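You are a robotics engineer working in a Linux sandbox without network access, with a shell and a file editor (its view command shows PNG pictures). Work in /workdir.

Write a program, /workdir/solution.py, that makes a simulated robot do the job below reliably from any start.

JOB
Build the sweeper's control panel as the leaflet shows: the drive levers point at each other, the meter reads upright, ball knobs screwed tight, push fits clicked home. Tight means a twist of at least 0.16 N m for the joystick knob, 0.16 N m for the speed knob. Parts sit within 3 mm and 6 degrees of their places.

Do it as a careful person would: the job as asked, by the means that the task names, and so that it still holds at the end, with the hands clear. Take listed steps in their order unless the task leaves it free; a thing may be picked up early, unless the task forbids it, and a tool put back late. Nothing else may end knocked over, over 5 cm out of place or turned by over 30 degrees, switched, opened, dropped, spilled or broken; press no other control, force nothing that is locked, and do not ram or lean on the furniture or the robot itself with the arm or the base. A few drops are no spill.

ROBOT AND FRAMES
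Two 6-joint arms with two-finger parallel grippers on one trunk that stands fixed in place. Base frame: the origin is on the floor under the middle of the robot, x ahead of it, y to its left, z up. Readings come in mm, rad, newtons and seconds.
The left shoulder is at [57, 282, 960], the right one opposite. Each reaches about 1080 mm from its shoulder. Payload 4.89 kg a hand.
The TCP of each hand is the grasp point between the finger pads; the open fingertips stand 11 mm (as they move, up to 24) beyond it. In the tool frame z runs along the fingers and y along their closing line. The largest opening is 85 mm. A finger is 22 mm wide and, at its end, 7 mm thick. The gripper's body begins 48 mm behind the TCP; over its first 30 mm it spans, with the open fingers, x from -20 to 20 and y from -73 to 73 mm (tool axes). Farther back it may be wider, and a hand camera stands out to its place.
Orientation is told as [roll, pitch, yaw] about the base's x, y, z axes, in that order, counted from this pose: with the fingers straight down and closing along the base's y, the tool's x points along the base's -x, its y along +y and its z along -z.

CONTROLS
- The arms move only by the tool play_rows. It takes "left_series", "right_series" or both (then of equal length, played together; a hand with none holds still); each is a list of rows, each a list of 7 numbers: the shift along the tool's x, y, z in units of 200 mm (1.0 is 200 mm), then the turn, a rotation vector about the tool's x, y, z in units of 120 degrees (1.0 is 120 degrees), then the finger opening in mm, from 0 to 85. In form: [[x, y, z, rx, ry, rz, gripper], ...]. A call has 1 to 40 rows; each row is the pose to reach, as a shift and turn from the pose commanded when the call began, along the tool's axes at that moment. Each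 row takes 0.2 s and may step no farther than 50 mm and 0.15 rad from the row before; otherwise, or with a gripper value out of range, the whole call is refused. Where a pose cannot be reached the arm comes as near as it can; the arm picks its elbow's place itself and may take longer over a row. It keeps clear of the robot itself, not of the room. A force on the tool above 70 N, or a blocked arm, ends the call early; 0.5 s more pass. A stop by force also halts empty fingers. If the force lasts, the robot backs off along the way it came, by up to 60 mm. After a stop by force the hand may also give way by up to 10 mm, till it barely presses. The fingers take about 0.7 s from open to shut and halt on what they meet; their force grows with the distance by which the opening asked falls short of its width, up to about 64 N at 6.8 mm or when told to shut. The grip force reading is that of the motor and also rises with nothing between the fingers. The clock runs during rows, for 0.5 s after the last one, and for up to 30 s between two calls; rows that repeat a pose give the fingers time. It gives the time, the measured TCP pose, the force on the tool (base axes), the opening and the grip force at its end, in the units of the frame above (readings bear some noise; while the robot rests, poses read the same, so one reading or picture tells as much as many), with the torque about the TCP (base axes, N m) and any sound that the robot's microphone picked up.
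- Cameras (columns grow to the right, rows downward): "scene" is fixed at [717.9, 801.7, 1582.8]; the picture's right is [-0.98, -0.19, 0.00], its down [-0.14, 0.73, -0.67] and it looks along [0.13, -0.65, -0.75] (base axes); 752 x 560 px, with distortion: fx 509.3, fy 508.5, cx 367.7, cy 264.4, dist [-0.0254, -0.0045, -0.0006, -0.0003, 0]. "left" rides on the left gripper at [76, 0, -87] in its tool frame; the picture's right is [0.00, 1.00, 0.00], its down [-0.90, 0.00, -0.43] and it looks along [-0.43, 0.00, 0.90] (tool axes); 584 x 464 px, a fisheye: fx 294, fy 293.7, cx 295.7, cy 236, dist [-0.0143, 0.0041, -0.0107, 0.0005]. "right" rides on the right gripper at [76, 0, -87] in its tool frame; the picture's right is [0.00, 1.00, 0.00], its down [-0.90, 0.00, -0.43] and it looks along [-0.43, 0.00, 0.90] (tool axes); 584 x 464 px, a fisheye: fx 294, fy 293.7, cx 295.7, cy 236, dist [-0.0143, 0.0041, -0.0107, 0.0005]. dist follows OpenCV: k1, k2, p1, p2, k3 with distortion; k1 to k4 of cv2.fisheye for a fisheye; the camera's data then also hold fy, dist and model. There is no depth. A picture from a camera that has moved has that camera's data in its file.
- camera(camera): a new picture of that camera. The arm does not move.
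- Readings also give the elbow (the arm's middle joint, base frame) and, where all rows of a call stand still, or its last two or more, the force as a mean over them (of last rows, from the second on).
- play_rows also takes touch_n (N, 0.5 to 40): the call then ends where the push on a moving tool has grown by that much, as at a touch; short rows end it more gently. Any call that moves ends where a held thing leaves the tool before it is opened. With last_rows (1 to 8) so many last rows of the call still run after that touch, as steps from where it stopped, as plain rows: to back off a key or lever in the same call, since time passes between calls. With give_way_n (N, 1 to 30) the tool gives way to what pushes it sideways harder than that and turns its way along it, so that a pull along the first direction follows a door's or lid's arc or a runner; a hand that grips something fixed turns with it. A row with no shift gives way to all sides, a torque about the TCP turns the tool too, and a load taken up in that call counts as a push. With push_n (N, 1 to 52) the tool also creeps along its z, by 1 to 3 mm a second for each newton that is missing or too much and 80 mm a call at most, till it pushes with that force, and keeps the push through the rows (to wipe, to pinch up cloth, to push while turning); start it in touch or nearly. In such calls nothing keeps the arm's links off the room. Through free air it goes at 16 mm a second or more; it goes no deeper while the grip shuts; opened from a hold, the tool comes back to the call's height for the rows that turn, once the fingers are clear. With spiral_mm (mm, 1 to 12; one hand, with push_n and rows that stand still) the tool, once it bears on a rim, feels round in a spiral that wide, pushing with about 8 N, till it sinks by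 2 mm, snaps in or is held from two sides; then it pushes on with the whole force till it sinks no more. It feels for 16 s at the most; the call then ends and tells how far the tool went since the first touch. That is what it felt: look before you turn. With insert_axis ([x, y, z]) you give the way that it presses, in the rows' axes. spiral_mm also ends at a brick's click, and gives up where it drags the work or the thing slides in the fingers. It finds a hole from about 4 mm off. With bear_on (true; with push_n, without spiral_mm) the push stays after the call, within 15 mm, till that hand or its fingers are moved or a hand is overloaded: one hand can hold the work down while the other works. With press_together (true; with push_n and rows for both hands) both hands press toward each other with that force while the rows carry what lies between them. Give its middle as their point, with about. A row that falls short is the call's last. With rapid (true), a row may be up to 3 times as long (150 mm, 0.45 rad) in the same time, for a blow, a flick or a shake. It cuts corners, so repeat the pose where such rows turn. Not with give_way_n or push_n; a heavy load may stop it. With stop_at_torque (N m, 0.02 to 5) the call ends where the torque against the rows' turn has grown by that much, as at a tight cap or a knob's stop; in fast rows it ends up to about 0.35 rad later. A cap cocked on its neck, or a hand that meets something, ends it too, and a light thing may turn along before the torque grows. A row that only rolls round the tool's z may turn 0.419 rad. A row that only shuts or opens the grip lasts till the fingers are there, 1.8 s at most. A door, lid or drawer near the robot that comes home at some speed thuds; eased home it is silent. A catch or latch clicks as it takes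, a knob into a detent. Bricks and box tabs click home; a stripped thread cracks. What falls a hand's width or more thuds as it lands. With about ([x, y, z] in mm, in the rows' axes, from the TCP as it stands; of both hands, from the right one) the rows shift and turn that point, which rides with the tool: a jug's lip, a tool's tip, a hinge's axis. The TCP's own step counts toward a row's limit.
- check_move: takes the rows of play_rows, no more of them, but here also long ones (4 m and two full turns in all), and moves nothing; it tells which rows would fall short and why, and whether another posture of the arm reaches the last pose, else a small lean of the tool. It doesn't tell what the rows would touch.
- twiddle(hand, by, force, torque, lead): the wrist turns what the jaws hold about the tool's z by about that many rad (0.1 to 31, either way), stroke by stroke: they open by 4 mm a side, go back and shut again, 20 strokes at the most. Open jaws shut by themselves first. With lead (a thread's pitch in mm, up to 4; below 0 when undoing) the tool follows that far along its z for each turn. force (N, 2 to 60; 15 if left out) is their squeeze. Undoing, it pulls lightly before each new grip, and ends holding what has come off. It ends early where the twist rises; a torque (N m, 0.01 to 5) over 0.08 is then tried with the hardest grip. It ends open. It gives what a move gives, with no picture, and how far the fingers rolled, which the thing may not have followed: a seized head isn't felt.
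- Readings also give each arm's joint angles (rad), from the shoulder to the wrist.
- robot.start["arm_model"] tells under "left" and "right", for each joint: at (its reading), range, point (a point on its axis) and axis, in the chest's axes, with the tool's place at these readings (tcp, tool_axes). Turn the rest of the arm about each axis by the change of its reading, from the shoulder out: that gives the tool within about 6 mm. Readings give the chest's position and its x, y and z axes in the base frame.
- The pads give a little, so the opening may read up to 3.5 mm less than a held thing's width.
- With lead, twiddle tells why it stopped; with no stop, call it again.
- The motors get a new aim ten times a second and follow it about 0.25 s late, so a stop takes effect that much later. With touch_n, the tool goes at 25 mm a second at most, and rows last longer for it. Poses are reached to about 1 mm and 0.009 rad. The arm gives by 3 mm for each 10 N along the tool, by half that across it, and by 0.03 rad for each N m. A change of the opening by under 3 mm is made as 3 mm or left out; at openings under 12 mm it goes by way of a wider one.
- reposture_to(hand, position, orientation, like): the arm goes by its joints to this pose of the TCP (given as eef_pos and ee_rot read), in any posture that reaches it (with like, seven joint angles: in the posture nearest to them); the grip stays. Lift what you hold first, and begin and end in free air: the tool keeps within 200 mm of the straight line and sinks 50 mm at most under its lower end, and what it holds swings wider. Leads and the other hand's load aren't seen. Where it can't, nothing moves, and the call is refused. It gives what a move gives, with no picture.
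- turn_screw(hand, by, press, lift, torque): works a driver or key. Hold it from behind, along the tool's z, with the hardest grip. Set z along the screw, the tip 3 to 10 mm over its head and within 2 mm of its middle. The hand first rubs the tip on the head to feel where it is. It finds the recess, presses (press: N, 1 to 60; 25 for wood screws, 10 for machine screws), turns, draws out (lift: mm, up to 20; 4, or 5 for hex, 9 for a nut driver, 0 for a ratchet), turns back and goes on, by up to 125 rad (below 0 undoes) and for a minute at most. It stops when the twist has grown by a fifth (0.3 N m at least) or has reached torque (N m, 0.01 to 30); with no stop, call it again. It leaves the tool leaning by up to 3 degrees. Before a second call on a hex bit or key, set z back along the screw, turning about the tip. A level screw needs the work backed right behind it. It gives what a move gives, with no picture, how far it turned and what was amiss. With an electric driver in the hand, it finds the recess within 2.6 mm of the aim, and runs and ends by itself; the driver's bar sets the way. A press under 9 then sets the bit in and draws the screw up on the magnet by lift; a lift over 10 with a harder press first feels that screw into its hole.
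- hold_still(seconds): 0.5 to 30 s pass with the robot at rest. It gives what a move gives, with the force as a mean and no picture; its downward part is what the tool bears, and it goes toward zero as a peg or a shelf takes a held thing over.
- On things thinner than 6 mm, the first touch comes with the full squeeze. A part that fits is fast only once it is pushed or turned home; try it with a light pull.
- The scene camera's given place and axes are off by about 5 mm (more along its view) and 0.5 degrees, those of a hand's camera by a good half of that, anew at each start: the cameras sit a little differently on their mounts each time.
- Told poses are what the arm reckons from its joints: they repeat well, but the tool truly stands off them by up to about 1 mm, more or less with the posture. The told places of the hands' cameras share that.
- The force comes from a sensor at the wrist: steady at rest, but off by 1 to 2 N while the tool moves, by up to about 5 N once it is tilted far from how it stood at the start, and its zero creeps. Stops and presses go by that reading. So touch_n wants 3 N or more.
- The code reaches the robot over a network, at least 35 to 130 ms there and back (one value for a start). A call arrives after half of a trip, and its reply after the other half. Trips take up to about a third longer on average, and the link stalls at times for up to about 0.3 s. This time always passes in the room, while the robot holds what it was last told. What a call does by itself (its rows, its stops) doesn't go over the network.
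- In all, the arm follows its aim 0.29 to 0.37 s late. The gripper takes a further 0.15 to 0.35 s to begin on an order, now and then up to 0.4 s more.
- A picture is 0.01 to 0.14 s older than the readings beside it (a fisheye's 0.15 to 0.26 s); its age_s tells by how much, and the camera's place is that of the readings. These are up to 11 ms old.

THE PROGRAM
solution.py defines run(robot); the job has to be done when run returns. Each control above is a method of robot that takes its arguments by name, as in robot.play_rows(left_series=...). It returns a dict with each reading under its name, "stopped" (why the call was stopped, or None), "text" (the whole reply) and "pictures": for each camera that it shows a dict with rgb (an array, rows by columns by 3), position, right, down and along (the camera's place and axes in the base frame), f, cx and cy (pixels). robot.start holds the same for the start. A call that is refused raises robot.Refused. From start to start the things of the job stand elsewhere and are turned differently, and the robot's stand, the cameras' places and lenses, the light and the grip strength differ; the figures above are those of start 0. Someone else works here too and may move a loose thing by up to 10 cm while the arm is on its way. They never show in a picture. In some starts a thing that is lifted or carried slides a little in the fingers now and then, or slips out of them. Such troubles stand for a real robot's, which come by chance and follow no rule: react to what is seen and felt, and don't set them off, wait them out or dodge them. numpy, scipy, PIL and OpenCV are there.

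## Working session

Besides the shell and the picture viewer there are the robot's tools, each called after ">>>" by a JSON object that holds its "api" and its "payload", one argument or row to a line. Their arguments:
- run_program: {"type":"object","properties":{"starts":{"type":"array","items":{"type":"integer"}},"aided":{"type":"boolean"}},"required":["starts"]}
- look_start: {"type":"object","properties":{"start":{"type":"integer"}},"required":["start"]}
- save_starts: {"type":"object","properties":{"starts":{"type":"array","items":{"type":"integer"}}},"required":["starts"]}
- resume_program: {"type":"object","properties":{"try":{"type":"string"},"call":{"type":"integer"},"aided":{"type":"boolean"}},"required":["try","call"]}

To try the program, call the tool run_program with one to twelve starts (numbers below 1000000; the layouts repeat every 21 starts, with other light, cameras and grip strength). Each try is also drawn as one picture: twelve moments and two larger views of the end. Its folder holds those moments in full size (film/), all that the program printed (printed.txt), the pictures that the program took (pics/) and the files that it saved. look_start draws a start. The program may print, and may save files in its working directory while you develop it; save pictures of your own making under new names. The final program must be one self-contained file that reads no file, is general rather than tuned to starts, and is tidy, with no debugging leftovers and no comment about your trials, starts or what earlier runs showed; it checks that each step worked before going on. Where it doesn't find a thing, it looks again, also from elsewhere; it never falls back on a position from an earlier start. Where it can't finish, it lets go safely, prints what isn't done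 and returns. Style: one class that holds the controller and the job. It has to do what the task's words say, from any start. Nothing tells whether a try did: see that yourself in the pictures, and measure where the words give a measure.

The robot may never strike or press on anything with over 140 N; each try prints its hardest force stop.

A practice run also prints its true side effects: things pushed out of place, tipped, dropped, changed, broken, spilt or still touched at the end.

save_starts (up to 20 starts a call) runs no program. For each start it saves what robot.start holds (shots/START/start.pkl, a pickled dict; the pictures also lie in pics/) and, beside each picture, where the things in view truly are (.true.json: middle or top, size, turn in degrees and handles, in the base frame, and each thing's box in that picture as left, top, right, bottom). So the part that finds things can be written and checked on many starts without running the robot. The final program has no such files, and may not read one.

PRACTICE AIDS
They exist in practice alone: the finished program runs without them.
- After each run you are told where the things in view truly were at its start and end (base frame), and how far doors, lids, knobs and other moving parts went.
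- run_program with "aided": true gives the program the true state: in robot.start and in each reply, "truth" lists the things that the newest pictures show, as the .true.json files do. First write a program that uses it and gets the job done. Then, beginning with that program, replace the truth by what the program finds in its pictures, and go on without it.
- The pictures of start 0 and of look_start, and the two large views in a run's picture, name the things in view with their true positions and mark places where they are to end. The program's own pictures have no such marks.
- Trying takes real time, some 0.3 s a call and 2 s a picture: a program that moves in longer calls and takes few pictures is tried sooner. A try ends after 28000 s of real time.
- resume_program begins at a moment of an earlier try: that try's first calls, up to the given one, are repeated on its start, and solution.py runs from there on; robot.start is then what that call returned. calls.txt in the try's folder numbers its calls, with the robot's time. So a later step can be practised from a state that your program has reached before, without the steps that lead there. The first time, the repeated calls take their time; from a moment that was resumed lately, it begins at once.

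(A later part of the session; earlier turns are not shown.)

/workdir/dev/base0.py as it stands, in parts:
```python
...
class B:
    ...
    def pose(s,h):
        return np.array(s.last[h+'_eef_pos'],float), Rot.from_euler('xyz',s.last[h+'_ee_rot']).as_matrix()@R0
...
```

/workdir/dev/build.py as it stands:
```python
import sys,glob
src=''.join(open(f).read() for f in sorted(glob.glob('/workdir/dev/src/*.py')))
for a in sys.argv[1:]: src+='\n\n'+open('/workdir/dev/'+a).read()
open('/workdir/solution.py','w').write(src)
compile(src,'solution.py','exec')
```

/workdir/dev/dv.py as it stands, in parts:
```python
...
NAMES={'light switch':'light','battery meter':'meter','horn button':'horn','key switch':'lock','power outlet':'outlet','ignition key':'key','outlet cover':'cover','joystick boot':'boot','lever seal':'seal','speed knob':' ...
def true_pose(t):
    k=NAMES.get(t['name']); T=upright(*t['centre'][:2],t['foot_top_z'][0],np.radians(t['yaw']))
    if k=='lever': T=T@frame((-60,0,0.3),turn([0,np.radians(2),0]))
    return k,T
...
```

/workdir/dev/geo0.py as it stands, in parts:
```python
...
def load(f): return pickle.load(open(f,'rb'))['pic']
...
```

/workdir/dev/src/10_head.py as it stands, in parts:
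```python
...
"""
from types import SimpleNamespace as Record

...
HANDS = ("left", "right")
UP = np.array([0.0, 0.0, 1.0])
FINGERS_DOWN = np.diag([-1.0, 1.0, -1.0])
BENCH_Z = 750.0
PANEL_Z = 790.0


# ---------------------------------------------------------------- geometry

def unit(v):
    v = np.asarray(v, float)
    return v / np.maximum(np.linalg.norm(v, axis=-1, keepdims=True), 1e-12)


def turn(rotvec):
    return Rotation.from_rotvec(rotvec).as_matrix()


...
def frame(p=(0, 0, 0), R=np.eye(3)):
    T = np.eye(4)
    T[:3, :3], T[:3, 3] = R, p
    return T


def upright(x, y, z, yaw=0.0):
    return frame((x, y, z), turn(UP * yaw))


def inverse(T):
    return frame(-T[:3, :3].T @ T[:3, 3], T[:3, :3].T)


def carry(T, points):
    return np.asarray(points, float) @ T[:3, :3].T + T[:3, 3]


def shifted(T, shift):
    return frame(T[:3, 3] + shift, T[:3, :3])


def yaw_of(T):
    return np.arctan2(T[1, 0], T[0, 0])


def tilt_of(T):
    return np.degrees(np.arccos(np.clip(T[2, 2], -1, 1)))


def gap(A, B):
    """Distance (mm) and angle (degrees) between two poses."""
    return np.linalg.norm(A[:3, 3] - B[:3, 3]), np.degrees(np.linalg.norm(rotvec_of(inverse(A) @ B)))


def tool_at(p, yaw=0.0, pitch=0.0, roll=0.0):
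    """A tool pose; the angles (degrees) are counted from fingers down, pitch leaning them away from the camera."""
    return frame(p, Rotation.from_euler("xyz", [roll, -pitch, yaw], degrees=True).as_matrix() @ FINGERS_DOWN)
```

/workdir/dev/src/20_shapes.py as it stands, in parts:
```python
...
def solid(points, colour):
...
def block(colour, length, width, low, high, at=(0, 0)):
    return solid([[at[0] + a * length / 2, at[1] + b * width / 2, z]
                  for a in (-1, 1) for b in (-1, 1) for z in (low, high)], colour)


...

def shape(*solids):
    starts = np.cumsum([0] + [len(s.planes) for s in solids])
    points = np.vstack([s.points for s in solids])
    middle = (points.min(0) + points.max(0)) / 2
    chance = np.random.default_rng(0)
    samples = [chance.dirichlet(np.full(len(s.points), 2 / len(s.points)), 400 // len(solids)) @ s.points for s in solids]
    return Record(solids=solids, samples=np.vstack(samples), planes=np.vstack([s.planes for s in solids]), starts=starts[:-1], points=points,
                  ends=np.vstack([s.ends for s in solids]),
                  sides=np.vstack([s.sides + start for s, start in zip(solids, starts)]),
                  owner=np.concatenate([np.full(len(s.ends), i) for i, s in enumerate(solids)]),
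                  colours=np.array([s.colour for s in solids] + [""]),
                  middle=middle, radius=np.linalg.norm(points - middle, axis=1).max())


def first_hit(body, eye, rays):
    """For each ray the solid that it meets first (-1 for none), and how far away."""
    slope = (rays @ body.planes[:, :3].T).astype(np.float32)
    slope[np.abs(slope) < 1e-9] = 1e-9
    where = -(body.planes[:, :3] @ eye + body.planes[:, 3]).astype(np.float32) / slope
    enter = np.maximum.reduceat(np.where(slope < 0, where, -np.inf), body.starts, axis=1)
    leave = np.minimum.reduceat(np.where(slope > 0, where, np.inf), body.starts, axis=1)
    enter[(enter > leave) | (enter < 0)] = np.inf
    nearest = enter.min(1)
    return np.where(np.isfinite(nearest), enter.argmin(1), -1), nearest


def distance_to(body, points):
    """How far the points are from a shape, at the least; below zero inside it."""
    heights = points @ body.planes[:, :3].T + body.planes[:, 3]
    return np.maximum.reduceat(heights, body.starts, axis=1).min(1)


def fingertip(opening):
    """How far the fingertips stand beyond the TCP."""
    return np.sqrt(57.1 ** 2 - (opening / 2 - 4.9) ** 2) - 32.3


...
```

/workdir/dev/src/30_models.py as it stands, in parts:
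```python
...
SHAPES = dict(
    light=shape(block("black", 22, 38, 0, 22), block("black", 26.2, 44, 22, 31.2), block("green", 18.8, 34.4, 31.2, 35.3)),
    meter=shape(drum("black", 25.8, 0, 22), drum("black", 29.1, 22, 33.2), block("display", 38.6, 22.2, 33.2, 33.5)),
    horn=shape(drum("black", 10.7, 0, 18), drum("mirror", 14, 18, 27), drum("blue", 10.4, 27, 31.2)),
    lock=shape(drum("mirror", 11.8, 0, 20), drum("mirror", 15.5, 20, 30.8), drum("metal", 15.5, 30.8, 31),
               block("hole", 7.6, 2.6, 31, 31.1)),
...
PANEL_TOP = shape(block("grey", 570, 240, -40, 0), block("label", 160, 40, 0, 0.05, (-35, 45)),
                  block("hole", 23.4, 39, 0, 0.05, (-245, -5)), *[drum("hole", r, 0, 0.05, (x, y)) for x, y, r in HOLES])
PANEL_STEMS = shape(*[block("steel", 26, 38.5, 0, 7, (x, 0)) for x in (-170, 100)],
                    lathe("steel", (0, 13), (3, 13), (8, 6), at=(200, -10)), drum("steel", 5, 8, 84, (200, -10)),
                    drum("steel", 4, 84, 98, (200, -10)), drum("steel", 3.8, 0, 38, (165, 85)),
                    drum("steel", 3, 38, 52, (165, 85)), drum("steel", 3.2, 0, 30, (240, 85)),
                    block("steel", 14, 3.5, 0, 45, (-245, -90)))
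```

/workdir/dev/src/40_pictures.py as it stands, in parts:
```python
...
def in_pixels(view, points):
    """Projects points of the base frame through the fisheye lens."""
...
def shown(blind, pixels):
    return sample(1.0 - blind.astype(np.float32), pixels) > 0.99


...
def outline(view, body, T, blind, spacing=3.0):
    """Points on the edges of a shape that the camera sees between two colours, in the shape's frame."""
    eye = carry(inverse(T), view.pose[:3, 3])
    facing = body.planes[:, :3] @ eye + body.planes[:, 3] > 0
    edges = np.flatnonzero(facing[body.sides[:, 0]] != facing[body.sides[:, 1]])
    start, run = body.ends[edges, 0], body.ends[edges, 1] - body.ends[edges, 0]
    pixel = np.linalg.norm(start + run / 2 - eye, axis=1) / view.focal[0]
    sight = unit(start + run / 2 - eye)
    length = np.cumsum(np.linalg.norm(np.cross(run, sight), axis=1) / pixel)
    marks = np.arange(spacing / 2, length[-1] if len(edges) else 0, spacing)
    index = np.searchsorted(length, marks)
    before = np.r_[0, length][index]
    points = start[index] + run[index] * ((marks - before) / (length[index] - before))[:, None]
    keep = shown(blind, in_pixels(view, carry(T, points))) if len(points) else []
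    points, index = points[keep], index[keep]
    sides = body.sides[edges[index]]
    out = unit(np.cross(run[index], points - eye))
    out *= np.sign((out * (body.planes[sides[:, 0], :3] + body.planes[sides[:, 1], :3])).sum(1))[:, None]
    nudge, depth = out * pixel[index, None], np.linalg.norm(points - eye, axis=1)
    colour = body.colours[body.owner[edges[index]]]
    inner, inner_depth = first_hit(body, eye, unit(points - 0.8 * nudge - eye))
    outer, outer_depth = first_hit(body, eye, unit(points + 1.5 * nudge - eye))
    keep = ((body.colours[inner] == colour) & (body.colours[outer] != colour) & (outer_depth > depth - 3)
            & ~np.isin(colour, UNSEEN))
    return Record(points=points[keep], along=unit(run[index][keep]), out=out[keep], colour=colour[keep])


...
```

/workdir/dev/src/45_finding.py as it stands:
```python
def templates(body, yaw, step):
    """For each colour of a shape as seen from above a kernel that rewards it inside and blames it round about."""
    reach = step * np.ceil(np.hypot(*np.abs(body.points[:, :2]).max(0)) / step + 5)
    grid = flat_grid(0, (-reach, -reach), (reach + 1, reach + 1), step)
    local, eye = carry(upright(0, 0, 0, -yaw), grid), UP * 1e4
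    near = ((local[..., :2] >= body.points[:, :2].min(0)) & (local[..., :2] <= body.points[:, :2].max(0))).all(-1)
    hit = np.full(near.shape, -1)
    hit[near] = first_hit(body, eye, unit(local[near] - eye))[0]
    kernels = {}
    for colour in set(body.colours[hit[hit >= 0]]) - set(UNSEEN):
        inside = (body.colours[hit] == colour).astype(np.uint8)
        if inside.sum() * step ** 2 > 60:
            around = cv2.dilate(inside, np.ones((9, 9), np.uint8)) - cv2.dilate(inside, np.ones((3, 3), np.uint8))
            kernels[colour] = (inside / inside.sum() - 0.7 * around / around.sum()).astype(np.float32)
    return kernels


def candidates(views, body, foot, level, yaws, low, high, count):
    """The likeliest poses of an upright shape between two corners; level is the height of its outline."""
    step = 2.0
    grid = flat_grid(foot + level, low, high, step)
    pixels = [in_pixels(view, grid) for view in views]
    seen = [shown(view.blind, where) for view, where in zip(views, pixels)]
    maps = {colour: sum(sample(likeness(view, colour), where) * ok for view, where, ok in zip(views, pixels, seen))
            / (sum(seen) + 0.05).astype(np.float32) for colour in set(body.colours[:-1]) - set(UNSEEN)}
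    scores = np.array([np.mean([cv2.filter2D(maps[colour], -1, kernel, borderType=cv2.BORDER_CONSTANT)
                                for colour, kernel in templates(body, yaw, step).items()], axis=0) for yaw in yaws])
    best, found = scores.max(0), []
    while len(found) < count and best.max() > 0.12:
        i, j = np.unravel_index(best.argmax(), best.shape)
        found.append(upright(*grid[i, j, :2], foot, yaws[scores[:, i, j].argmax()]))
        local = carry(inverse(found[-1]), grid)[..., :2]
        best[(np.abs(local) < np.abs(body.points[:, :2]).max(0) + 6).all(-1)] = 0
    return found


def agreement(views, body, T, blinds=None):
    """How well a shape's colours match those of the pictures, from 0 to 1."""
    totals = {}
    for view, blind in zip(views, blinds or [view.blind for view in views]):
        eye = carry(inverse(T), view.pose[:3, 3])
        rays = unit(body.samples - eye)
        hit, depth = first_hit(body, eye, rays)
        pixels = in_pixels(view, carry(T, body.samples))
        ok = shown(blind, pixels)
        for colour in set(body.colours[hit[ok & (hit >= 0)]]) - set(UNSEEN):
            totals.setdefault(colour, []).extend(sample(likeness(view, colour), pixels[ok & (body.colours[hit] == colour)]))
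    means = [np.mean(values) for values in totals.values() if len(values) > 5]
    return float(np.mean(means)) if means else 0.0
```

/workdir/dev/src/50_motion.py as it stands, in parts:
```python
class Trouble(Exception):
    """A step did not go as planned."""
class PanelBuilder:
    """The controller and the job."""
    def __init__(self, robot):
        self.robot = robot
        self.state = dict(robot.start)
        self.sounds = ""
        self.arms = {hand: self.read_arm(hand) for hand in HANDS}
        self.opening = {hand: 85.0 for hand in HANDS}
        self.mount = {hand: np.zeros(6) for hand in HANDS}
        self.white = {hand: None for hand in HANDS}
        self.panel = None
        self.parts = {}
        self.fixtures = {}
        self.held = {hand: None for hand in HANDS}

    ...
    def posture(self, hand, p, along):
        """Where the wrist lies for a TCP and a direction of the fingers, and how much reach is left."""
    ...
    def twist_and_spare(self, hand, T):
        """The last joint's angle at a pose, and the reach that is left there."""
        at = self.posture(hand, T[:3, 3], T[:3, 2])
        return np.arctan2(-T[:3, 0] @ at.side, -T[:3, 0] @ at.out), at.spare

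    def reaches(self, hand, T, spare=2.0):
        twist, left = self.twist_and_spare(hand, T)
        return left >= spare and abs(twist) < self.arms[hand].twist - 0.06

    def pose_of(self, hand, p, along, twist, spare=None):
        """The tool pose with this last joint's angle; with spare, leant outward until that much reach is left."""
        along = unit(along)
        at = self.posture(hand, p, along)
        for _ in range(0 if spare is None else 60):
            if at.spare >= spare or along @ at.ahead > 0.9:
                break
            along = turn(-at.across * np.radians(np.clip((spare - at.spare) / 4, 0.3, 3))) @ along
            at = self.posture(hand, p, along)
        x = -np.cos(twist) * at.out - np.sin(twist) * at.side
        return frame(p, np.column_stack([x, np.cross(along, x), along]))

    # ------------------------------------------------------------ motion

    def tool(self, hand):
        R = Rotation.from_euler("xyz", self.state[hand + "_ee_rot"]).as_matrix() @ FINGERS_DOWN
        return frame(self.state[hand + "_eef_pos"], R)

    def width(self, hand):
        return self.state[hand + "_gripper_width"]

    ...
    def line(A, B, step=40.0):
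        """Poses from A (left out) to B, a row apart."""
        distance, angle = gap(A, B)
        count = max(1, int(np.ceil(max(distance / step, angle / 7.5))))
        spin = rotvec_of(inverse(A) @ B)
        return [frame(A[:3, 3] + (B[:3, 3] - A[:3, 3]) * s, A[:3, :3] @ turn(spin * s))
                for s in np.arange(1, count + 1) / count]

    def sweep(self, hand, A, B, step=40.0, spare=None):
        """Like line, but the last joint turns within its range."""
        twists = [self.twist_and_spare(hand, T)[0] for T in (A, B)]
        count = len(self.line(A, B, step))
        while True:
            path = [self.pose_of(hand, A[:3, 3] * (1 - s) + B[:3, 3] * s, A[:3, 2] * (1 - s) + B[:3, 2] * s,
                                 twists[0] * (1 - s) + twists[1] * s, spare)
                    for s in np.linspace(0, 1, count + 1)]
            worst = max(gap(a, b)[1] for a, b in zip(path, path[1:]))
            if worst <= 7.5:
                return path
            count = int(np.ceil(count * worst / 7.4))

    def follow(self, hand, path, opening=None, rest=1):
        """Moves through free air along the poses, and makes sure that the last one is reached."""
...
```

View /tmp/m.png

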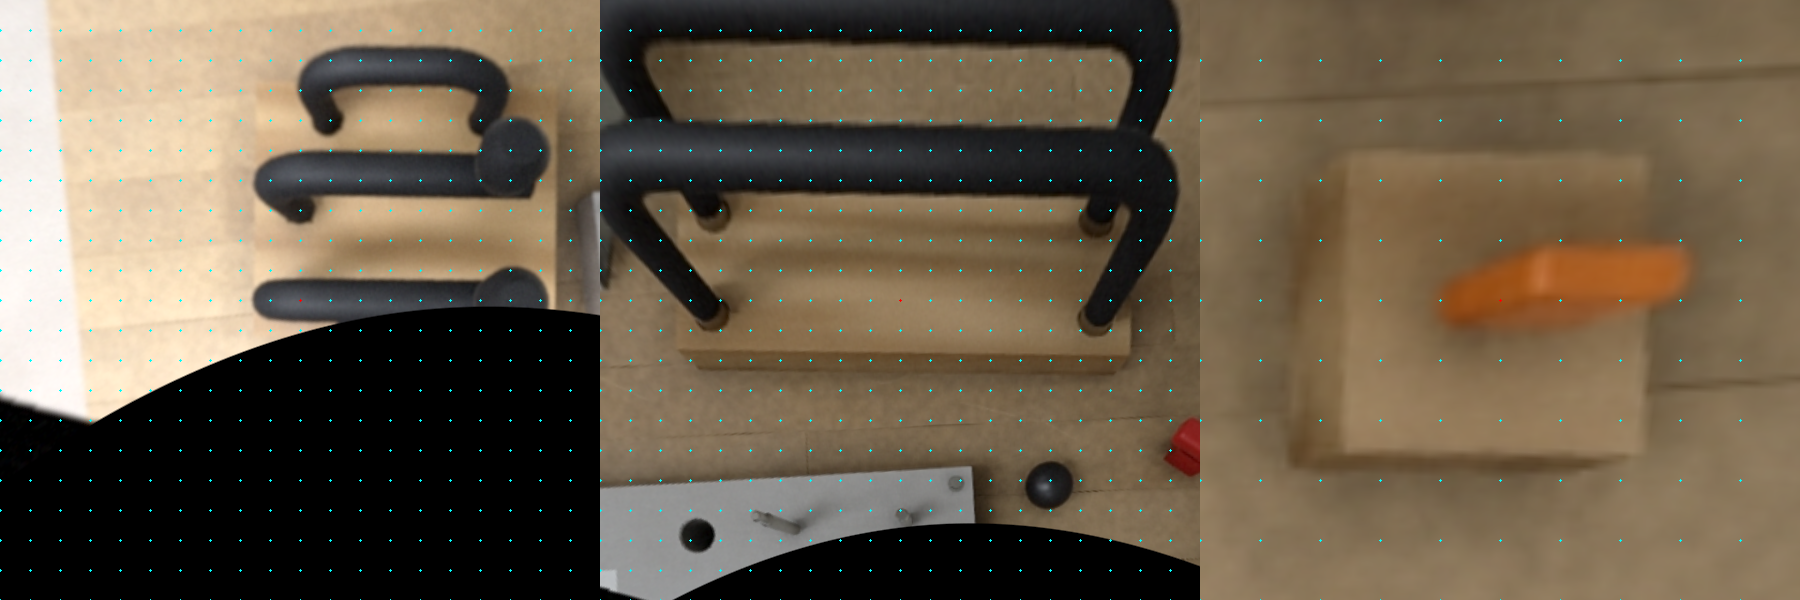

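```bash
cd /workdir/dev; python - <<'E'
s=open('src/10_head.py').read()
a=s.index('def tool_at')
s=s[:a]+'''def tool_at(p, yaw=0.0, pitch=0.0, roll=0.0):
    """A tool pose; the angles (degrees) are counted from fingers down, pitch leaning them away from the camera."""
    return frame(p, Rotation.from_euler("yxz", [-pitch, roll, yaw], degrees=True).as_matrix() @ FINGERS_DOWN)


def backed(T, distance):
    """A tool pose drawn back along its fingers."""
    return shifted(T, -distance * T[:3, 2])


'''
open('src/10_head.py','w').write(s)

s=open('src/20_shapes.py').read()
a=s.index('def shape('); b=s.index('def first_hit')
s=s[:a]+'''def shape(*solids):
    starts = np.cumsum([0] + [len(s.planes) for s in solids])
    points, ends = np.vstack([s.points for s in solids]), np.vstack([s.ends for s in solids])
    middle = (points.min(0) + points.max(0)) / 2
    chance = np.random.default_rng(0)
    inside = [chance.dirichlet(np.full(len(s.points), 2 / len(s.points)), 400 // len(solids)) @ s.points for s in solids]
    skin = np.vstack([np.linspace(a, b, int(np.linalg.norm(b - a) / 8) + 2) for a, b in ends])
    return Record(solids=solids, points=points, ends=ends, samples=np.vstack(inside), floor=-np.inf,
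                  skin=skin[np.unique(np.round(skin / 7), axis=0, return_index=True)[1]],
                  planes=np.vstack([s.planes for s in solids]), starts=starts[:-1],
                  sides=np.vstack([s.sides + start for s, start in zip(solids, starts)]),
                  owner=np.concatenate([np.full(len(s.ends), i) for i, s in enumerate(solids)]),
                  colours=np.array([s.colour for s in solids] + [""]),
                  middle=middle, radius=np.linalg.norm(points - middle, axis=1).max())


def sunk(body, depth):
    """A shape whose lower end is hidden."""
    return Record(**{**vars(body), "floor": depth})


def group(members):
    """One shape made of several (shape, pose) pairs."""
    return shape(*[solid(carry(T, piece.points), piece.colour) for body, T in members for piece in body.solids])


'''+s[b:]
s+='''

def chain(start, end, radius, last_radius=None):
    """Spheres (x, y, z, radius) along a line."""
    count = int(np.linalg.norm(np.subtract(end, start)) / (1.2 * radius)) + 2
    return np.linspace([*start, radius], [*end, last_radius or radius], count)


@lru_cache
def gripper_spheres(opening):
    """Spheres in the tool's frame that fill the gripper and its camera; the finger pads come second."""
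    tip, half, swing = fingertip(opening), opening / 2, 0.8 * (1 - opening / 85)
    joint = 30.6 + 31.7 * np.cos(swing - 0.12), -83 + 31.7 * np.sin(swing - 0.12)
    body = [chain((0, 0, -88), (0, 0, -200), 39), chain((80, -12, -102), (80, 12, -102), 30),
            chain((45, 0, -115), (55, 0, -115), 22), chain((-38, -10, -102), (-38, 10, -102), 22)]
    pads = []
    for s in (-1, 1):
        pads += [chain((x, s * (half + 3.7), tip - 6), (x, s * (half + 6), tip - 33), 3.7, 6) for x in (-7.3, 0, 7.3)]
        for x in (-6, 6):
            corners = [(x, s * (half + 10), tip - 32), (x, s * (half + 25), tip - 51), (x, s * joint[0], joint[1]),
                       (x, s * 30, -83)]
            body += [chain(a, b, 8) for a, b in zip(corners, corners[1:])]
            body.append(chain((2 * x, s * (half + 8), tip - 45), (2 * x, s * 13, -77), 7))
    return np.vstack(body), np.vstack(pads)


def clearance(spheres, things):
    """The least room between spheres and (shape, pose) pairs, counted up to 30 mm."""
    least = min(30.0, (spheres[:, 2] - spheres[:, 3]).min() - BENCH_Z)
    for body, T in things:
        local = (spheres[:, :3] - T[:3, 3]) @ T[:3, :3]
        outside = np.maximum(body.low - local, local - body.high).clip(0)
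        bound = np.linalg.norm(outside, axis=1) - spheres[:, 3]
        near = bound < max(least, 0)
        if near.any():
            least = min(least, np.maximum(distance_to(body, local[near]) - spheres[near, 3],
                                          np.where(outside[near].any(1), bound[near], -np.inf)).min())
    return least


def placed(T, spheres):
    return np.column_stack([carry(T, spheres[:, :3]), spheres[:, 3]])
'''
s=s.replace("middle=middle, radius=np.linalg.norm(points - middle, axis=1).max())","middle=middle, low=points.min(0), high=points.max(0))")
open('src/20_shapes.py','w').write(s)
s=open('src/10_head.py').read()
s=s.replace("from types import","from functools import lru_cache\nfrom types import")
open('src/10_head.py','w').write(s)
s=open('src/40_pictures.py').read()
s=s.replace("keep = shown(blind, in_pixels(view, carry(T, points))) if len(points) else []","keep = shown(blind, in_pixels(view, carry(T, points))) & (points[:, 2] > body.floor) if len(points) else []")
open('src/40_pictures.py','w').write(s)
s=open('src/45_finding.py').read()
s=s.replace("ok = shown(blind, pixels)","ok = shown(blind, pixels) & (body.samples[:, 2] > body.floor)")
s=s.replace("body.points[:, :2].min(0)","body.low[:2]").replace("body.points[:, :2].max(0)","body.high[:2]")
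s=s.replace("""        best[(np.abs(local) < np.abs(body.points[:, :2]).max(0) + 6).all(-1)] = 0""","""        best[(np.abs(local) < np.minimum((body.high - body.low)[:2] / 2 + 6, 30)).all(-1)] = 0""")
open('src/45_finding.py','w').write(s)

s=open('src/30_models.py').read()
s=s.replace('block("display", 38.6, 22.2, 33.2, 33.5)),','block("display", 38.6, 22.2, 33.2, 33.5),\n                block("red", 8, 4, 33.2, 33.4, (0, 22))),')
s+='''


def holds(point, widths, depth, floor=-np.inf, pitches=(0, 4, 8, 12, 16, 20), rolls=(0,), cost=0.0):
    """Ways to grip a part at a point, as tool poses in its frame.

    widths tells the part's width for each yaw of the tool. The fingertips go up to depth beyond the point, but
    not below the floor.
    """
    found = []
    for (yaw, width), pitch, roll in product(widths.items(), {*pitches, *(-p for p in pitches)}, rolls):
        lean = np.radians(pitch)
        beyond = min(depth, (point[2] - floor - 11 * abs(np.sin(lean))) / np.cos(lean))
        if beyond > 1.5:
            found.append(Record(pose=backed(tool_at(point, yaw, pitch, roll), fingertip(width) - beyond), width=width,
                                cost=cost + abs(pitch) * (1 if pitch > 0 else 1.3) + abs(roll) / 3))
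    return found


def all_round(width):
    return dict.fromkeys(range(0, 360, 15), width)


def across(width, yaw=0):
    return {yaw: width, yaw + 180: width}


def kind(name, level, grips, fold=0, foot=0.0, hidden=0.0):
    """A kind of part.

    level is the height of its outline as seen from above, fold in how many ways it fits (0 for any), foot how
    high over the bench it is supplied, and hidden how much of it is then out of sight.
    """
    return Record(name=name, body=SHAPES[name], level=level, holds=grips, fold=fold, foot=foot, hidden=hidden)


STEEP = (0, 5, 10, 15, 20, 25, 30, 35, 40, 45)
KINDS = {k.name: k for k in [
    kind("light", 33, holds((0, 0, 30), across(26, 90), 9, 23.3) + holds((0, 0, 30), across(44), 9, 23.3, cost=3), 2),
    kind("meter", 33, holds((0, 0, 32), all_round(58), 10, 23.3), 1),
    kind("horn", 31, holds((0, 0, 26), all_round(28), 9, 19.3)),
    kind("lock", 31, holds((0, 0, 29), all_round(31), 9, 21.3), 2),
    kind("outlet", 28, holds((0, 0, 29), all_round(34), 9, 23.3)),
    kind("key", 32, holds((0, 0, 31), across(6.5), 12, 18, STEEP), 2, 4, 15),
    kind("cover", 17, holds((0, 0, 18), all_round(30), 9, 10.3)),
    kind("boot", 10, holds((0, 0, 36), all_round(19), 6, 30.5, STEEP)),
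    kind("seal", 8, holds((0, 0, 9), across(42, 90), 9, 1.3) + holds((0, 0, 9), across(57.5), 9, 1.3, cost=3), 2),
    kind("speed", 12.5, holds((0, 0, 12.5), all_round(29), 8, 1.5, (0, 2, 4, 6, 8, 12))),
    kind("joystick", 15, holds((0, 0, 15), all_round(33.5), 9, 1.5, (0, 2, 4, 6, 8, 12))),
    kind("brake", 30, holds((0, 0, 26), across(14.5), 12, 5, STEEP)
         + holds((0, 0, 27), across(43.5, 90), 9, 5, STEEP, cost=12), 2),
    kind("broom", 21, holds((0, 0, 19), all_round(31), 10, 3, STEEP[:6])),
    kind("lever", 120, holds((0, 0, 84), all_round(20), 14, 40, STEEP + (55, 65)), 1, 2.3, 38),
    kind("rest", 97, holds((0, 0, 99.7), across(18), 16, pitches=(0, 10, 20), rolls=range(-70, 71, 5)), 2, 6, 35),
    kind("bar", 118, [hold for x in (0, -25, 25, -50, 50, -75, 75) for depth in (16, 10) for hold in
                      holds((x, 0, 118.7), across(20), depth, pitches=(0, 10, 20), rolls=range(-70, 71, 5),
                            cost=abs(x) / 5 + 16 - depth)], 2, 6, 28)]}

# What stands in each rack, and the rack itself.
SAGGED = frame(R=turn([0, np.radians(2), 0]))
RACKS = [
    Record(members=[("lever", upright(0, 0, 2.3) @ SAGGED), ("lever", upright(0, 60, 2.3) @ SAGGED),
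                    ("rest", upright(70.5, 120, 6))], body=shape(block("wood", 200, 174, 0, 40, (70, 60))), level=122),
    Record(members=[("bar", upright(0, 0, 6)), ("bar", upright(0, 70, 6))],
           body=shape(block("wood", 320, 130, 0, 32, (0, 35))), level=124)]
KEY_BLOCK = shape(block("wood", 50, 50, 0, 18))


def step(name, kind_name, x, y, z, depth, yaw=0.0):
    """A part's place on the panel; depth is the way from its first touch to its seat."""
    return Record(name=name, kind=KINDS[kind_name], place=upright(x, y, z, np.radians(yaw)), depth=depth)


LEAFLET = [
    step("light switch", "light", -245, -5, -22, 22), step("meter", "meter", -240, 75, -22, 22),
    step("horn button", "horn", 35, -42, -18, 18), step("key switch", "lock", -35, -42, -20, 20),
    step("power outlet", "outlet", -105, -42, -22, 22), step("ignition key", "key", -35, -42, -4, 15),
    step("outlet cover", "cover", -105, -42, -1, 9), step("joystick boot", "boot", 200, -10, 0, 98),
    step("left seal", "seal", -170, 0, 0, 7), step("right seal", "seal", 100, 0, 0, 7),
    step("speed knob", "speed", 165, 85, 38, 14), step("joystick knob", "joystick", 200, -10, 84, 14),
    step("brake handle", "brake", -245, -90, 28, 17), step("broom knob", "broom", 240, 85, 17, 13),
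    step("right drive lever", "lever", 100, 0, -25, 32, 180), step("left drive lever", "lever", -170, 0, -25, 32),
    step("hand rest", "rest", 200, -85, -30, 30), step("back grab bar", "bar", -35, 85, -30, 30),
    step("front grab bar", "bar", -35, -85, -30, 30)]
'''
open('src/30_models.py','w').write(s)
s=open('src/10_head.py').read()
s=s.replace("from types import","from itertools import product\nfrom types import")
open('src/10_head.py','w').write(s)

s=open('src/50_motion.py').read()
s=s.replace("self.panel = None\n        self.parts = {}\n        self.fixtures = {}","self.panel = {hand: None for hand in HANDS}\n        self.parts = []\n        self.fixtures = []")
a=s.index('    def pose_of'); b=s.index('    # ------------------------------------------------------------ motion')
s=s[:a]+'''    def pose_of(self, hand, p, along, twist):
        """The tool pose with this last joint's angle, drawn in as far as the arm's reach asks for."""
        along = unit(along)
        at = self.posture(hand, p, along)
        for _ in range(3):
            if at.spare < 1.9:
                p = p + (at.spare - 2) * at.ahead
                at = self.posture(hand, p, along)
        x = -np.cos(twist) * at.out - np.sin(twist) * at.side
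        return frame(p, np.column_stack([x, np.cross(along, x), along]))

    def within_reach(self, hand, T):
        return self.pose_of(hand, T[:3, 3], T[:3, 2], self.twist_and_spare(hand, T)[0])

'''+s[b:]
s=s.replace("def sweep(self, hand, A, B, step=40.0, spare=None):","def sweep(self, hand, A, B, step=40.0):").replace("twists[1] * s, spare)","twists[1] * s)")
s=s.replace("def reaches(self, hand, T, spare=2.0):","def reaches(self, hand, T, spare=3.0):")
open('src/50_motion.py','w').write(s)
open('src/55_planning.py','w').write('''
    # ------------------------------------------------------------ planning

    def obstacles(self, hand, but=None):
        """Everything that stands on the bench, as (shape, pose) pairs."""
        panel = self.panel[hand]
        return ([] if panel is None else [(PANEL_BOX, panel), (PANEL_STEMS, panel)]) + self.fixtures + [
            (part.kind.body, part.pose) for part in self.parts if part is not but and part.state != "held"]

    def hand_spheres(self, hand, T, opening):
        """Spheres that fill the gripper and the wrist."""
        at = self.posture(hand, T[:3, 3], T[:3, 2])
        return np.vstack([placed(T, np.vstack(gripper_spheres(round(opening)))),
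                          chain(at.wrist + 45 * T[:3, 2], at.wrist, 48), chain(at.wrist, at.knuckle, 52),
                          chain(at.knuckle, at.knuckle - self.arms[hand].offset * at.across, 52)])

    def room_at(self, hand, T, opening, things):
        """The room round the hand at a pose, and round what it holds."""
        spheres, part = self.hand_spheres(hand, T, opening), self.held[hand]
        if part is not None:
            skin = carry(T @ part.in_hand, part.kind.body.skin)
            spheres = np.vstack([spheres, np.column_stack([skin, np.ones(len(skin))])])
        return clearance(spheres, things)

    def route(self, hand, A, B, opening):
        """The lowest free way between two poses."""
        things = self.obstacles(hand)
        ends = [self.room_at(hand, T, opening, things) for T in (A, B)]
        best = -np.inf, None
        for rise in (-np.inf, 0, 20, 40, 60, 90, 120, 160, 200):
            height = max(A[2, 3], B[2, 3]) + rise
            corners = [A, *(self.within_reach(hand, shifted(T, UP * max(height - T[2, 3], 0))) for T in (A, B)), B]
            legs = [(P, Q) for P, Q in zip(corners, corners[1:]) if max(gap(P, Q)) > 0.5]
            margin = 0.0
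            for T in (T for P, Q in legs for T in self.sweep(hand, P, Q, 12.0)):
                wanted = min(18, *(room - 1 + 0.25 * gap(T, end)[0] * (room > 0) for room, end in zip(ends, (A, B))))
                margin = min(margin, self.room_at(hand, T, opening, things) - wanted)
                if margin < best[0]:
                    break
            if margin > best[0]:
                best = margin, [T for P, Q in legs for T in self.sweep(hand, P, Q)[1:]]
            if margin >= 0:
                break
        if best[0] < -8:
            raise Trouble(f"there is no free way for the {hand} hand")
        return best[1] + [B]

    def travel(self, hand, T, opening=None):
        """Moves to a pose by a free way."""
        widest = max(self.width(hand), self.opening[hand] if opening is None else opening)
        self.follow(hand, self.route(hand, self.tool(hand), T, widest), opening)

    @staticmethod
    def standoff(kind, hold):
        """How far from a hold the hand must draw back for the fingertips to be clear of the part."""
        skin = carry(inverse(hold.pose), kind.body.skin)
        beside = (np.abs(skin[:, 0]) < 22) & (np.abs(skin[:, 1]) < hold.width / 2 + 20)
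        return fingertip(hold.width) - skin[beside, 2].min() + 14

    def room_to_grip(self, hand, part, hold, pose, slack):
        """The least room round the fingers on their way to a part at a pose, when they are open by slack."""
        T, things = pose @ hold.pose, self.obstacles(hand, part)
        opening, distance = min(hold.width + slack, 85), self.standoff(part.kind, hold)
        room = clearance(self.hand_spheres(hand, T, hold.width), things)
        for share in (0, 0.35, 0.7, 1):
            if room > 0:
                room = min(room, clearance(self.hand_spheres(hand, backed(T, share * distance), opening), things))
        return room

    @staticmethod
    def suits(kind, hold):
        """Whether only the pads touch the part in this hold, and the open fingers get to it."""
        itself = [(kind.body, frame(UP * 1000))]
        T, opening = shifted(hold.pose, UP * 1000), round(min(hold.width + PICK_SLACK, 85))
        body, pads = gripper_spheres(round(hold.width))
        wide = np.vstack(gripper_spheres(opening))
        return (clearance(placed(T, body), itself) > 1 and clearance(placed(T, pads), itself) > -1.5
                and all(clearance(placed(backed(T, d), wide), itself) > 3 for d in (0, 12, 24, 36, 48)))

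    def choose_hold(self, part, step, hands):
        """The hand, the hold and the part's final pose that suit best both where it is and where it goes."""
        kind, known, options = part.kind, {}, []

        def once(test, hand, T, *more):
            key = test, hand, (np.round(T, 1) + 0.0).tobytes()
            if key not in known:
                known[key] = test(hand, T, *more)
            return known[key]

        def twist_if_reached(hand, T, rise):
            if all(self.reaches(hand, shifted(T, UP * z)) for z in (0, rise)):
                return np.degrees(self.twist_and_spare(hand, T)[0])

        def room(hand, T, hold, slack):
            return self.room_to_grip(hand, part, hold, T @ inverse(hold.pose), slack)

        for hand, hold in product(hands, kind.holds):
            there = once(twist_if_reached, hand, part.pose @ hold.pose, kind.hidden + 5)
            for spin in np.arange(0, 360, 360 / (kind.fold or 24)) if there is not None else ():
                goal = self.goal_of(hand, step) @ upright(0, 0, 0, np.radians(spin))
                here = once(twist_if_reached, hand, goal @ hold.pose, step.depth + 12)
                if here is not None:
                    flipped = kind.fold == 2 and goal[:3, 0] @ part.pose[:3, 0] < 0
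                    cost = hold.cost + (abs(there) + abs(here) + abs(there - here)) / 30 + 10 * flipped
                    options.append((cost + 15 * hands.index(hand), hand, hold, goal))
        options.sort(key=lambda option: option[0])
        best = np.inf, None
        for cost, hand, hold, goal in options:
            if cost >= best[0]:
                break
            least = once(room, hand, part.pose @ hold.pose, hold, PICK_SLACK)
            if least > 2 and self.suits(kind, hold):
                least = min(least, 2 * once(room, hand, goal @ hold.pose, hold, DROP_SLACK))
                cost += 4 * max(7 - least, 0)
                if least > 2 and cost < best[0]:
                    best = cost, Record(hand=hand, hold=hold, goal=goal, cost=cost, room=least)
        return best[1]

    def goal_of(self, hand, step):
        return self.panel[hand] @ step.place
''')
s=open('src/30_models.py').read()
s=s.replace("PANEL_STEMS = shape(","PANEL_BOX = shape(PANEL_TOP.solids[0])\nPANEL_STEMS = shape(")
open('src/30_models.py','w').write(s)
s=open('src/10_head.py').read()
s=s.replace("PANEL_Z = 790.0\n","PANEL_Z = 790.0\nPICK_SLACK = 16.0\nDROP_SLACK = 9.0\n")
open('src/10_head.py','w').write(s)
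E
python build.py; cat > t13.py <<'E'
from dv import *
import sys
TR=pickle.load(open('truth21.pkl','rb'))
def world(n):
    b=PanelBuilder(Record(start=_st)); T=TR[n]
    p=[t for t in T if t['name']=='control panel'][0]; P=upright(*p['centre'][:2],790,np.radians(p['yaw'])); b.panel={h:P for h in HANDS}
    for t in T:
        if t['name'] in NAMES:
            k,X=true_pose(t)
            if not KINDS[k].fold: X=upright(*X[:3,3])
            b.parts.append(Record(kind=KINDS[k],pose=X,state='loose'))
    for r,k in zip(RACKS,('lever','bar')):
        X=min([q.pose for q in b.parts if q.kind.name==k],key=lambda X:X[0,3]); b.fixtures.append((r.body,upright(*X[:2,3],750,yaw_of(X))))
    return b
from dv import _st
if __name__=='__main__':
  for n in map(int,sys.argv[1:]):
    b=world(n); out=[]; t0=time.time()
    for st in LEAFLET:
        c=sorted([q for q in b.parts if q.kind is st.kind and q.state=='loose'],key=lambda q:q.pose[0,3])
        if not c:
            c=[Record(kind=st.kind,pose=upright(960,-450,750,-1.3),state='loose')]; b.parts.append(c[0])
        q=c[0]; t=time.time(); pl=b.choose_hold(q,st,[HANDS[int(q.pose[1,3]<0)]])
        if pl is None: out.append(f'{st.kind.name}:NONE'); q.pose=b.goal_of('left',st)
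        else:
            T=q.pose@pl.hold.pose; G=pl.goal@pl.hold.pose
            out.append(f'{st.kind.name}:{180-tilt_of(T):.0f}/{pl.room:.0f}/c{pl.cost:.0f}'+(f'/x{carry(pl.hold.pose,[0,0,10])[0]:.0f}' if st.kind.name=='bar' else '')+(f'/{time.time()-t:.0f}s' if time.time()-t>2 else '')); q.pose=pl.goal
        q.state='fitted'
    print(n,' '.join(out),round(time.time()-t0),flush=True)
E
python t13.py 0 1 2
```

```text
0 light:0/7/c2 meter:0/7/c1 horn:0/7/c0 lock:0/7/c2 outlet:0/7/c0 key:0/12/c7 cover:0/7/c1 boot:0/9/c1 seal:0/4/c16 seal:8/4/c24 speed:0/7/c1 joystick:0/8/c0 brake:15/19/c31 broom:0/11/c0 lever:NONE lever:8/15/c17 rest:10/30/c10 bar:25/19/c30/x75 bar:50/9/c29/x-0 7
1 light:0/7/c1 meter:0/7/c0 horn:0/7/c1 lock:0/7/c1 outlet:0/7/c0 key:0/12/c7 cover:0/7/c0 boot:0/9/c0 seal:0/4/c14 seal:0/4/c18 speed:0/7/c1 joystick:0/8/c1 brake:20/18/c36 broom:0/11/c0 lever:NONE lever:8/15/c18 rest:10/30/c10 bar:25/19/c29/x75 bar:56/30/c34/x-0 7
2 light:0/7/c1 meter:0/7/c0 horn:0/7/c1 lock:0/7/c3 outlet:8/8/c8 key:0/12/c8 cover:8/8/c9 boot:0/9/c1 seal:0/4/c16 seal:8/4/c22 speed:6/6/c10 joystick:0/8/c0 brake:30/17/c46 broom:0/11/c0 lever:NONE lever:28/25/c35 rest:20/30/c13 bar:20/28/c28/x75 bar:45/30/c21/x0 6
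```

```bash
cd /workdir/dev; python - <<'E'
s=open('src/30_models.py').read()
s=s.replace('''holds((0, 0, 84), all_round(20), 14, 40, STEEP + (55, 65)), 1, 2.3, 38),''','''holds((0, 0, 84), all_round(20), 14, 40, STEEP + (55, 65))
         + holds((1, 0, 98), across(20), 16, 40, STEEP, (-10, 0, 10), 4)
         + holds((6, 0, 109), across(20), 16, 40, STEEP, (-20, -10, 0, 10, 20), 10), 1, 2.3, 38),''')
open('src/30_models.py','w').write(s)
E
python build.py; python t13.py $(seq 0 10) > /tmp/a.txt & cd /workdir/dev; sleep 1; python t13.py $(seq 11 20) > /tmp/b.txt; wait; cat /tmp/a.txt /tmp/b.txt | sed -e 's/[a-z]*:0\/[0-9]*\/c[0-9] //g'
```

```text
0 seal:0/4/c16 seal:8/4/c24 brake:15/19/c31 lever:17/6/c47 lever:2/16/c11 rest:10/30/c10 bar:25/19/c30/x75 bar:50/9/c29/x-0 5
1 seal:0/4/c14 seal:0/4/c18 brake:20/18/c36 lever:7/7/c24 lever:2/16/c10 rest:10/30/c10 bar:25/19/c29/x75 bar:56/30/c34/x-0 5
2 outlet:8/8/c8 cover:8/8/c9 seal:0/4/c16 seal:8/4/c22 speed:6/6/c10 brake:30/17/c46 lever:17/6/c48 lever:28/25/c35 rest:20/30/c13 bar:20/28/c28/x75 bar:45/30/c21/x0 5
3 seal:0/4/c14 seal:0/4/c18 brake:10/10/c18 lever:7/8/c24 lever:2/15/c11 rest:15/30/c12 bar:15/16/c21/x50 bar:30/30/c16/x0 5
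4 seal:0/4/c18 seal:0/4/c18 brake:5/10/c13 lever:2/6/c15 lever:28/24/c36 rest:20/30/c14 bar:20/28/c27/x75 bar:50/22/c22/x0 6
5 seal:0/4/c16 seal:0/4/c16 brake:15/19/c31 lever:7/8/c24 lever:7/15/c16 rest:15/30/c12 bar:20/8/c22/x50 bar:45/30/c21/x0 5
6 seal:0/4/c14 seal:0/4/c19 brake:10/10/c18 lever:2/6/c14 lever:17/20/c37 rest:15/30/c13 bar:15/16/c21/x50 bar:35/30/c17/x0 5
7 seal:0/4/c15 seal:4/4/c19 lever:7/8/c24 lever:2/15/c11 rest:10/30/c10 bar:25/19/c29/x75 bar:50/21/c28/x25 5
8 outlet:4/8/c4 seal:0/4/c17 seal:8/4/c22 speed:4/6/c7 brake:20/18/c36 lever:22/6/c53 lever:2/15/c10 rest:15/30/c11 bar:20/8/c23/x50 bar:45/28/c21/x0 5
9 seal:0/4/c14 seal:8/4/c24 brake:10/10/c18 lever:17/5/c51 lever:7/16/c16 rest:15/30/c12 bar:20/8/c23/x50 bar:40/30/c19/x0 6
10 outlet:4/8/c4 cover:4/8/c4 seal:0/4/c16 seal:8/4/c23 speed:4/6/c7 brake:25/18/c41 lever:17/5/c49 lever:2/16/c10 rest:15/30/c11 bar:25/19/c29/x75 bar:55/9/c24/x0 6
11 seal:0/4/c17 seal:4/4/c20 lever:12/6/c31 lever:2/16/c11 rest:20/30/c13 bar:25/19/c29/x75 bar:50/11/c32/x50 5
12 seal:0/4/c15 seal:4/4/c18 brake:20/10/c38 lever:12/7/c32 lever:2/16/c10 rest:15/30/c12 bar:25/19/c30/x75 bar:45/30/c21/x0 5
13 seal:0/4/c14 seal:0/4/c24 brake:15/19/c32 lever:2/7/c15 lever:2/15/c10 rest:10/30/c10 bar:20/8/c23/x50 bar:45/30/c21/x0 6
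14 seal:0/4/c16 seal:4/4/c18 brake:10/10/c18 lever:12/6/c33 lever:28/25/c36 rest:15/30/c12 bar:20/28/c27/x75 bar:50/19/c27/x25 5
15 outlet:4/8/c5 cover:4/8/c4 seal:0/4/c16 seal:8/4/c21 speed:4/6/c7 brake:25/18/c41 lever:22/5/c59 lever:12/21/c27 rest:15/30/c13 bar:30/10/c38/x75/2s bar:55/8/c30/x25 7
16 seal:0/4/c23 seal:0/4/c16 brake:10/10/c18 lever:2/7/c15 lever:2/15/c10 rest:10/30/c9 bar:20/28/c26/x75 bar:50/23/c31/x50 5
17 seal:0/4/c16 seal:0/4/c15 brake:10/10/c18 lever:7/8/c26 lever:2/16/c10 rest:15/30/c11 bar:15/8/c17/x-0/2s bar:35/30/c18/x0 9
18 outlet:4/8/c4 cover:4/8/c4 seal:0/4/c15 seal:0/4/c16 brake:20/18/c36 lever:12/6/c32 lever:28/26/c36 rest:15/30/c12 bar:25/19/c28/x75 bar:50/18/c32/x50 8
19 outlet:4/8/c4 cover:4/8/c4 seal:0/4/c14 seal:4/4/c19 speed:2/7/c4 brake:20/18/c36 lever:17/6/c45 lever:2/16/c10 rest:10/30/c9 bar:20/28/c27/x75 bar:50/24/c27/x25 8
20 seal:0/4/c16 seal:0/4/c15 brake:5/10/c13 lever:7/9/c24 lever:2/15/c10 rest:15/30/c12 bar:20/8/c23/x50 bar:45/30/c21/x0 7
```

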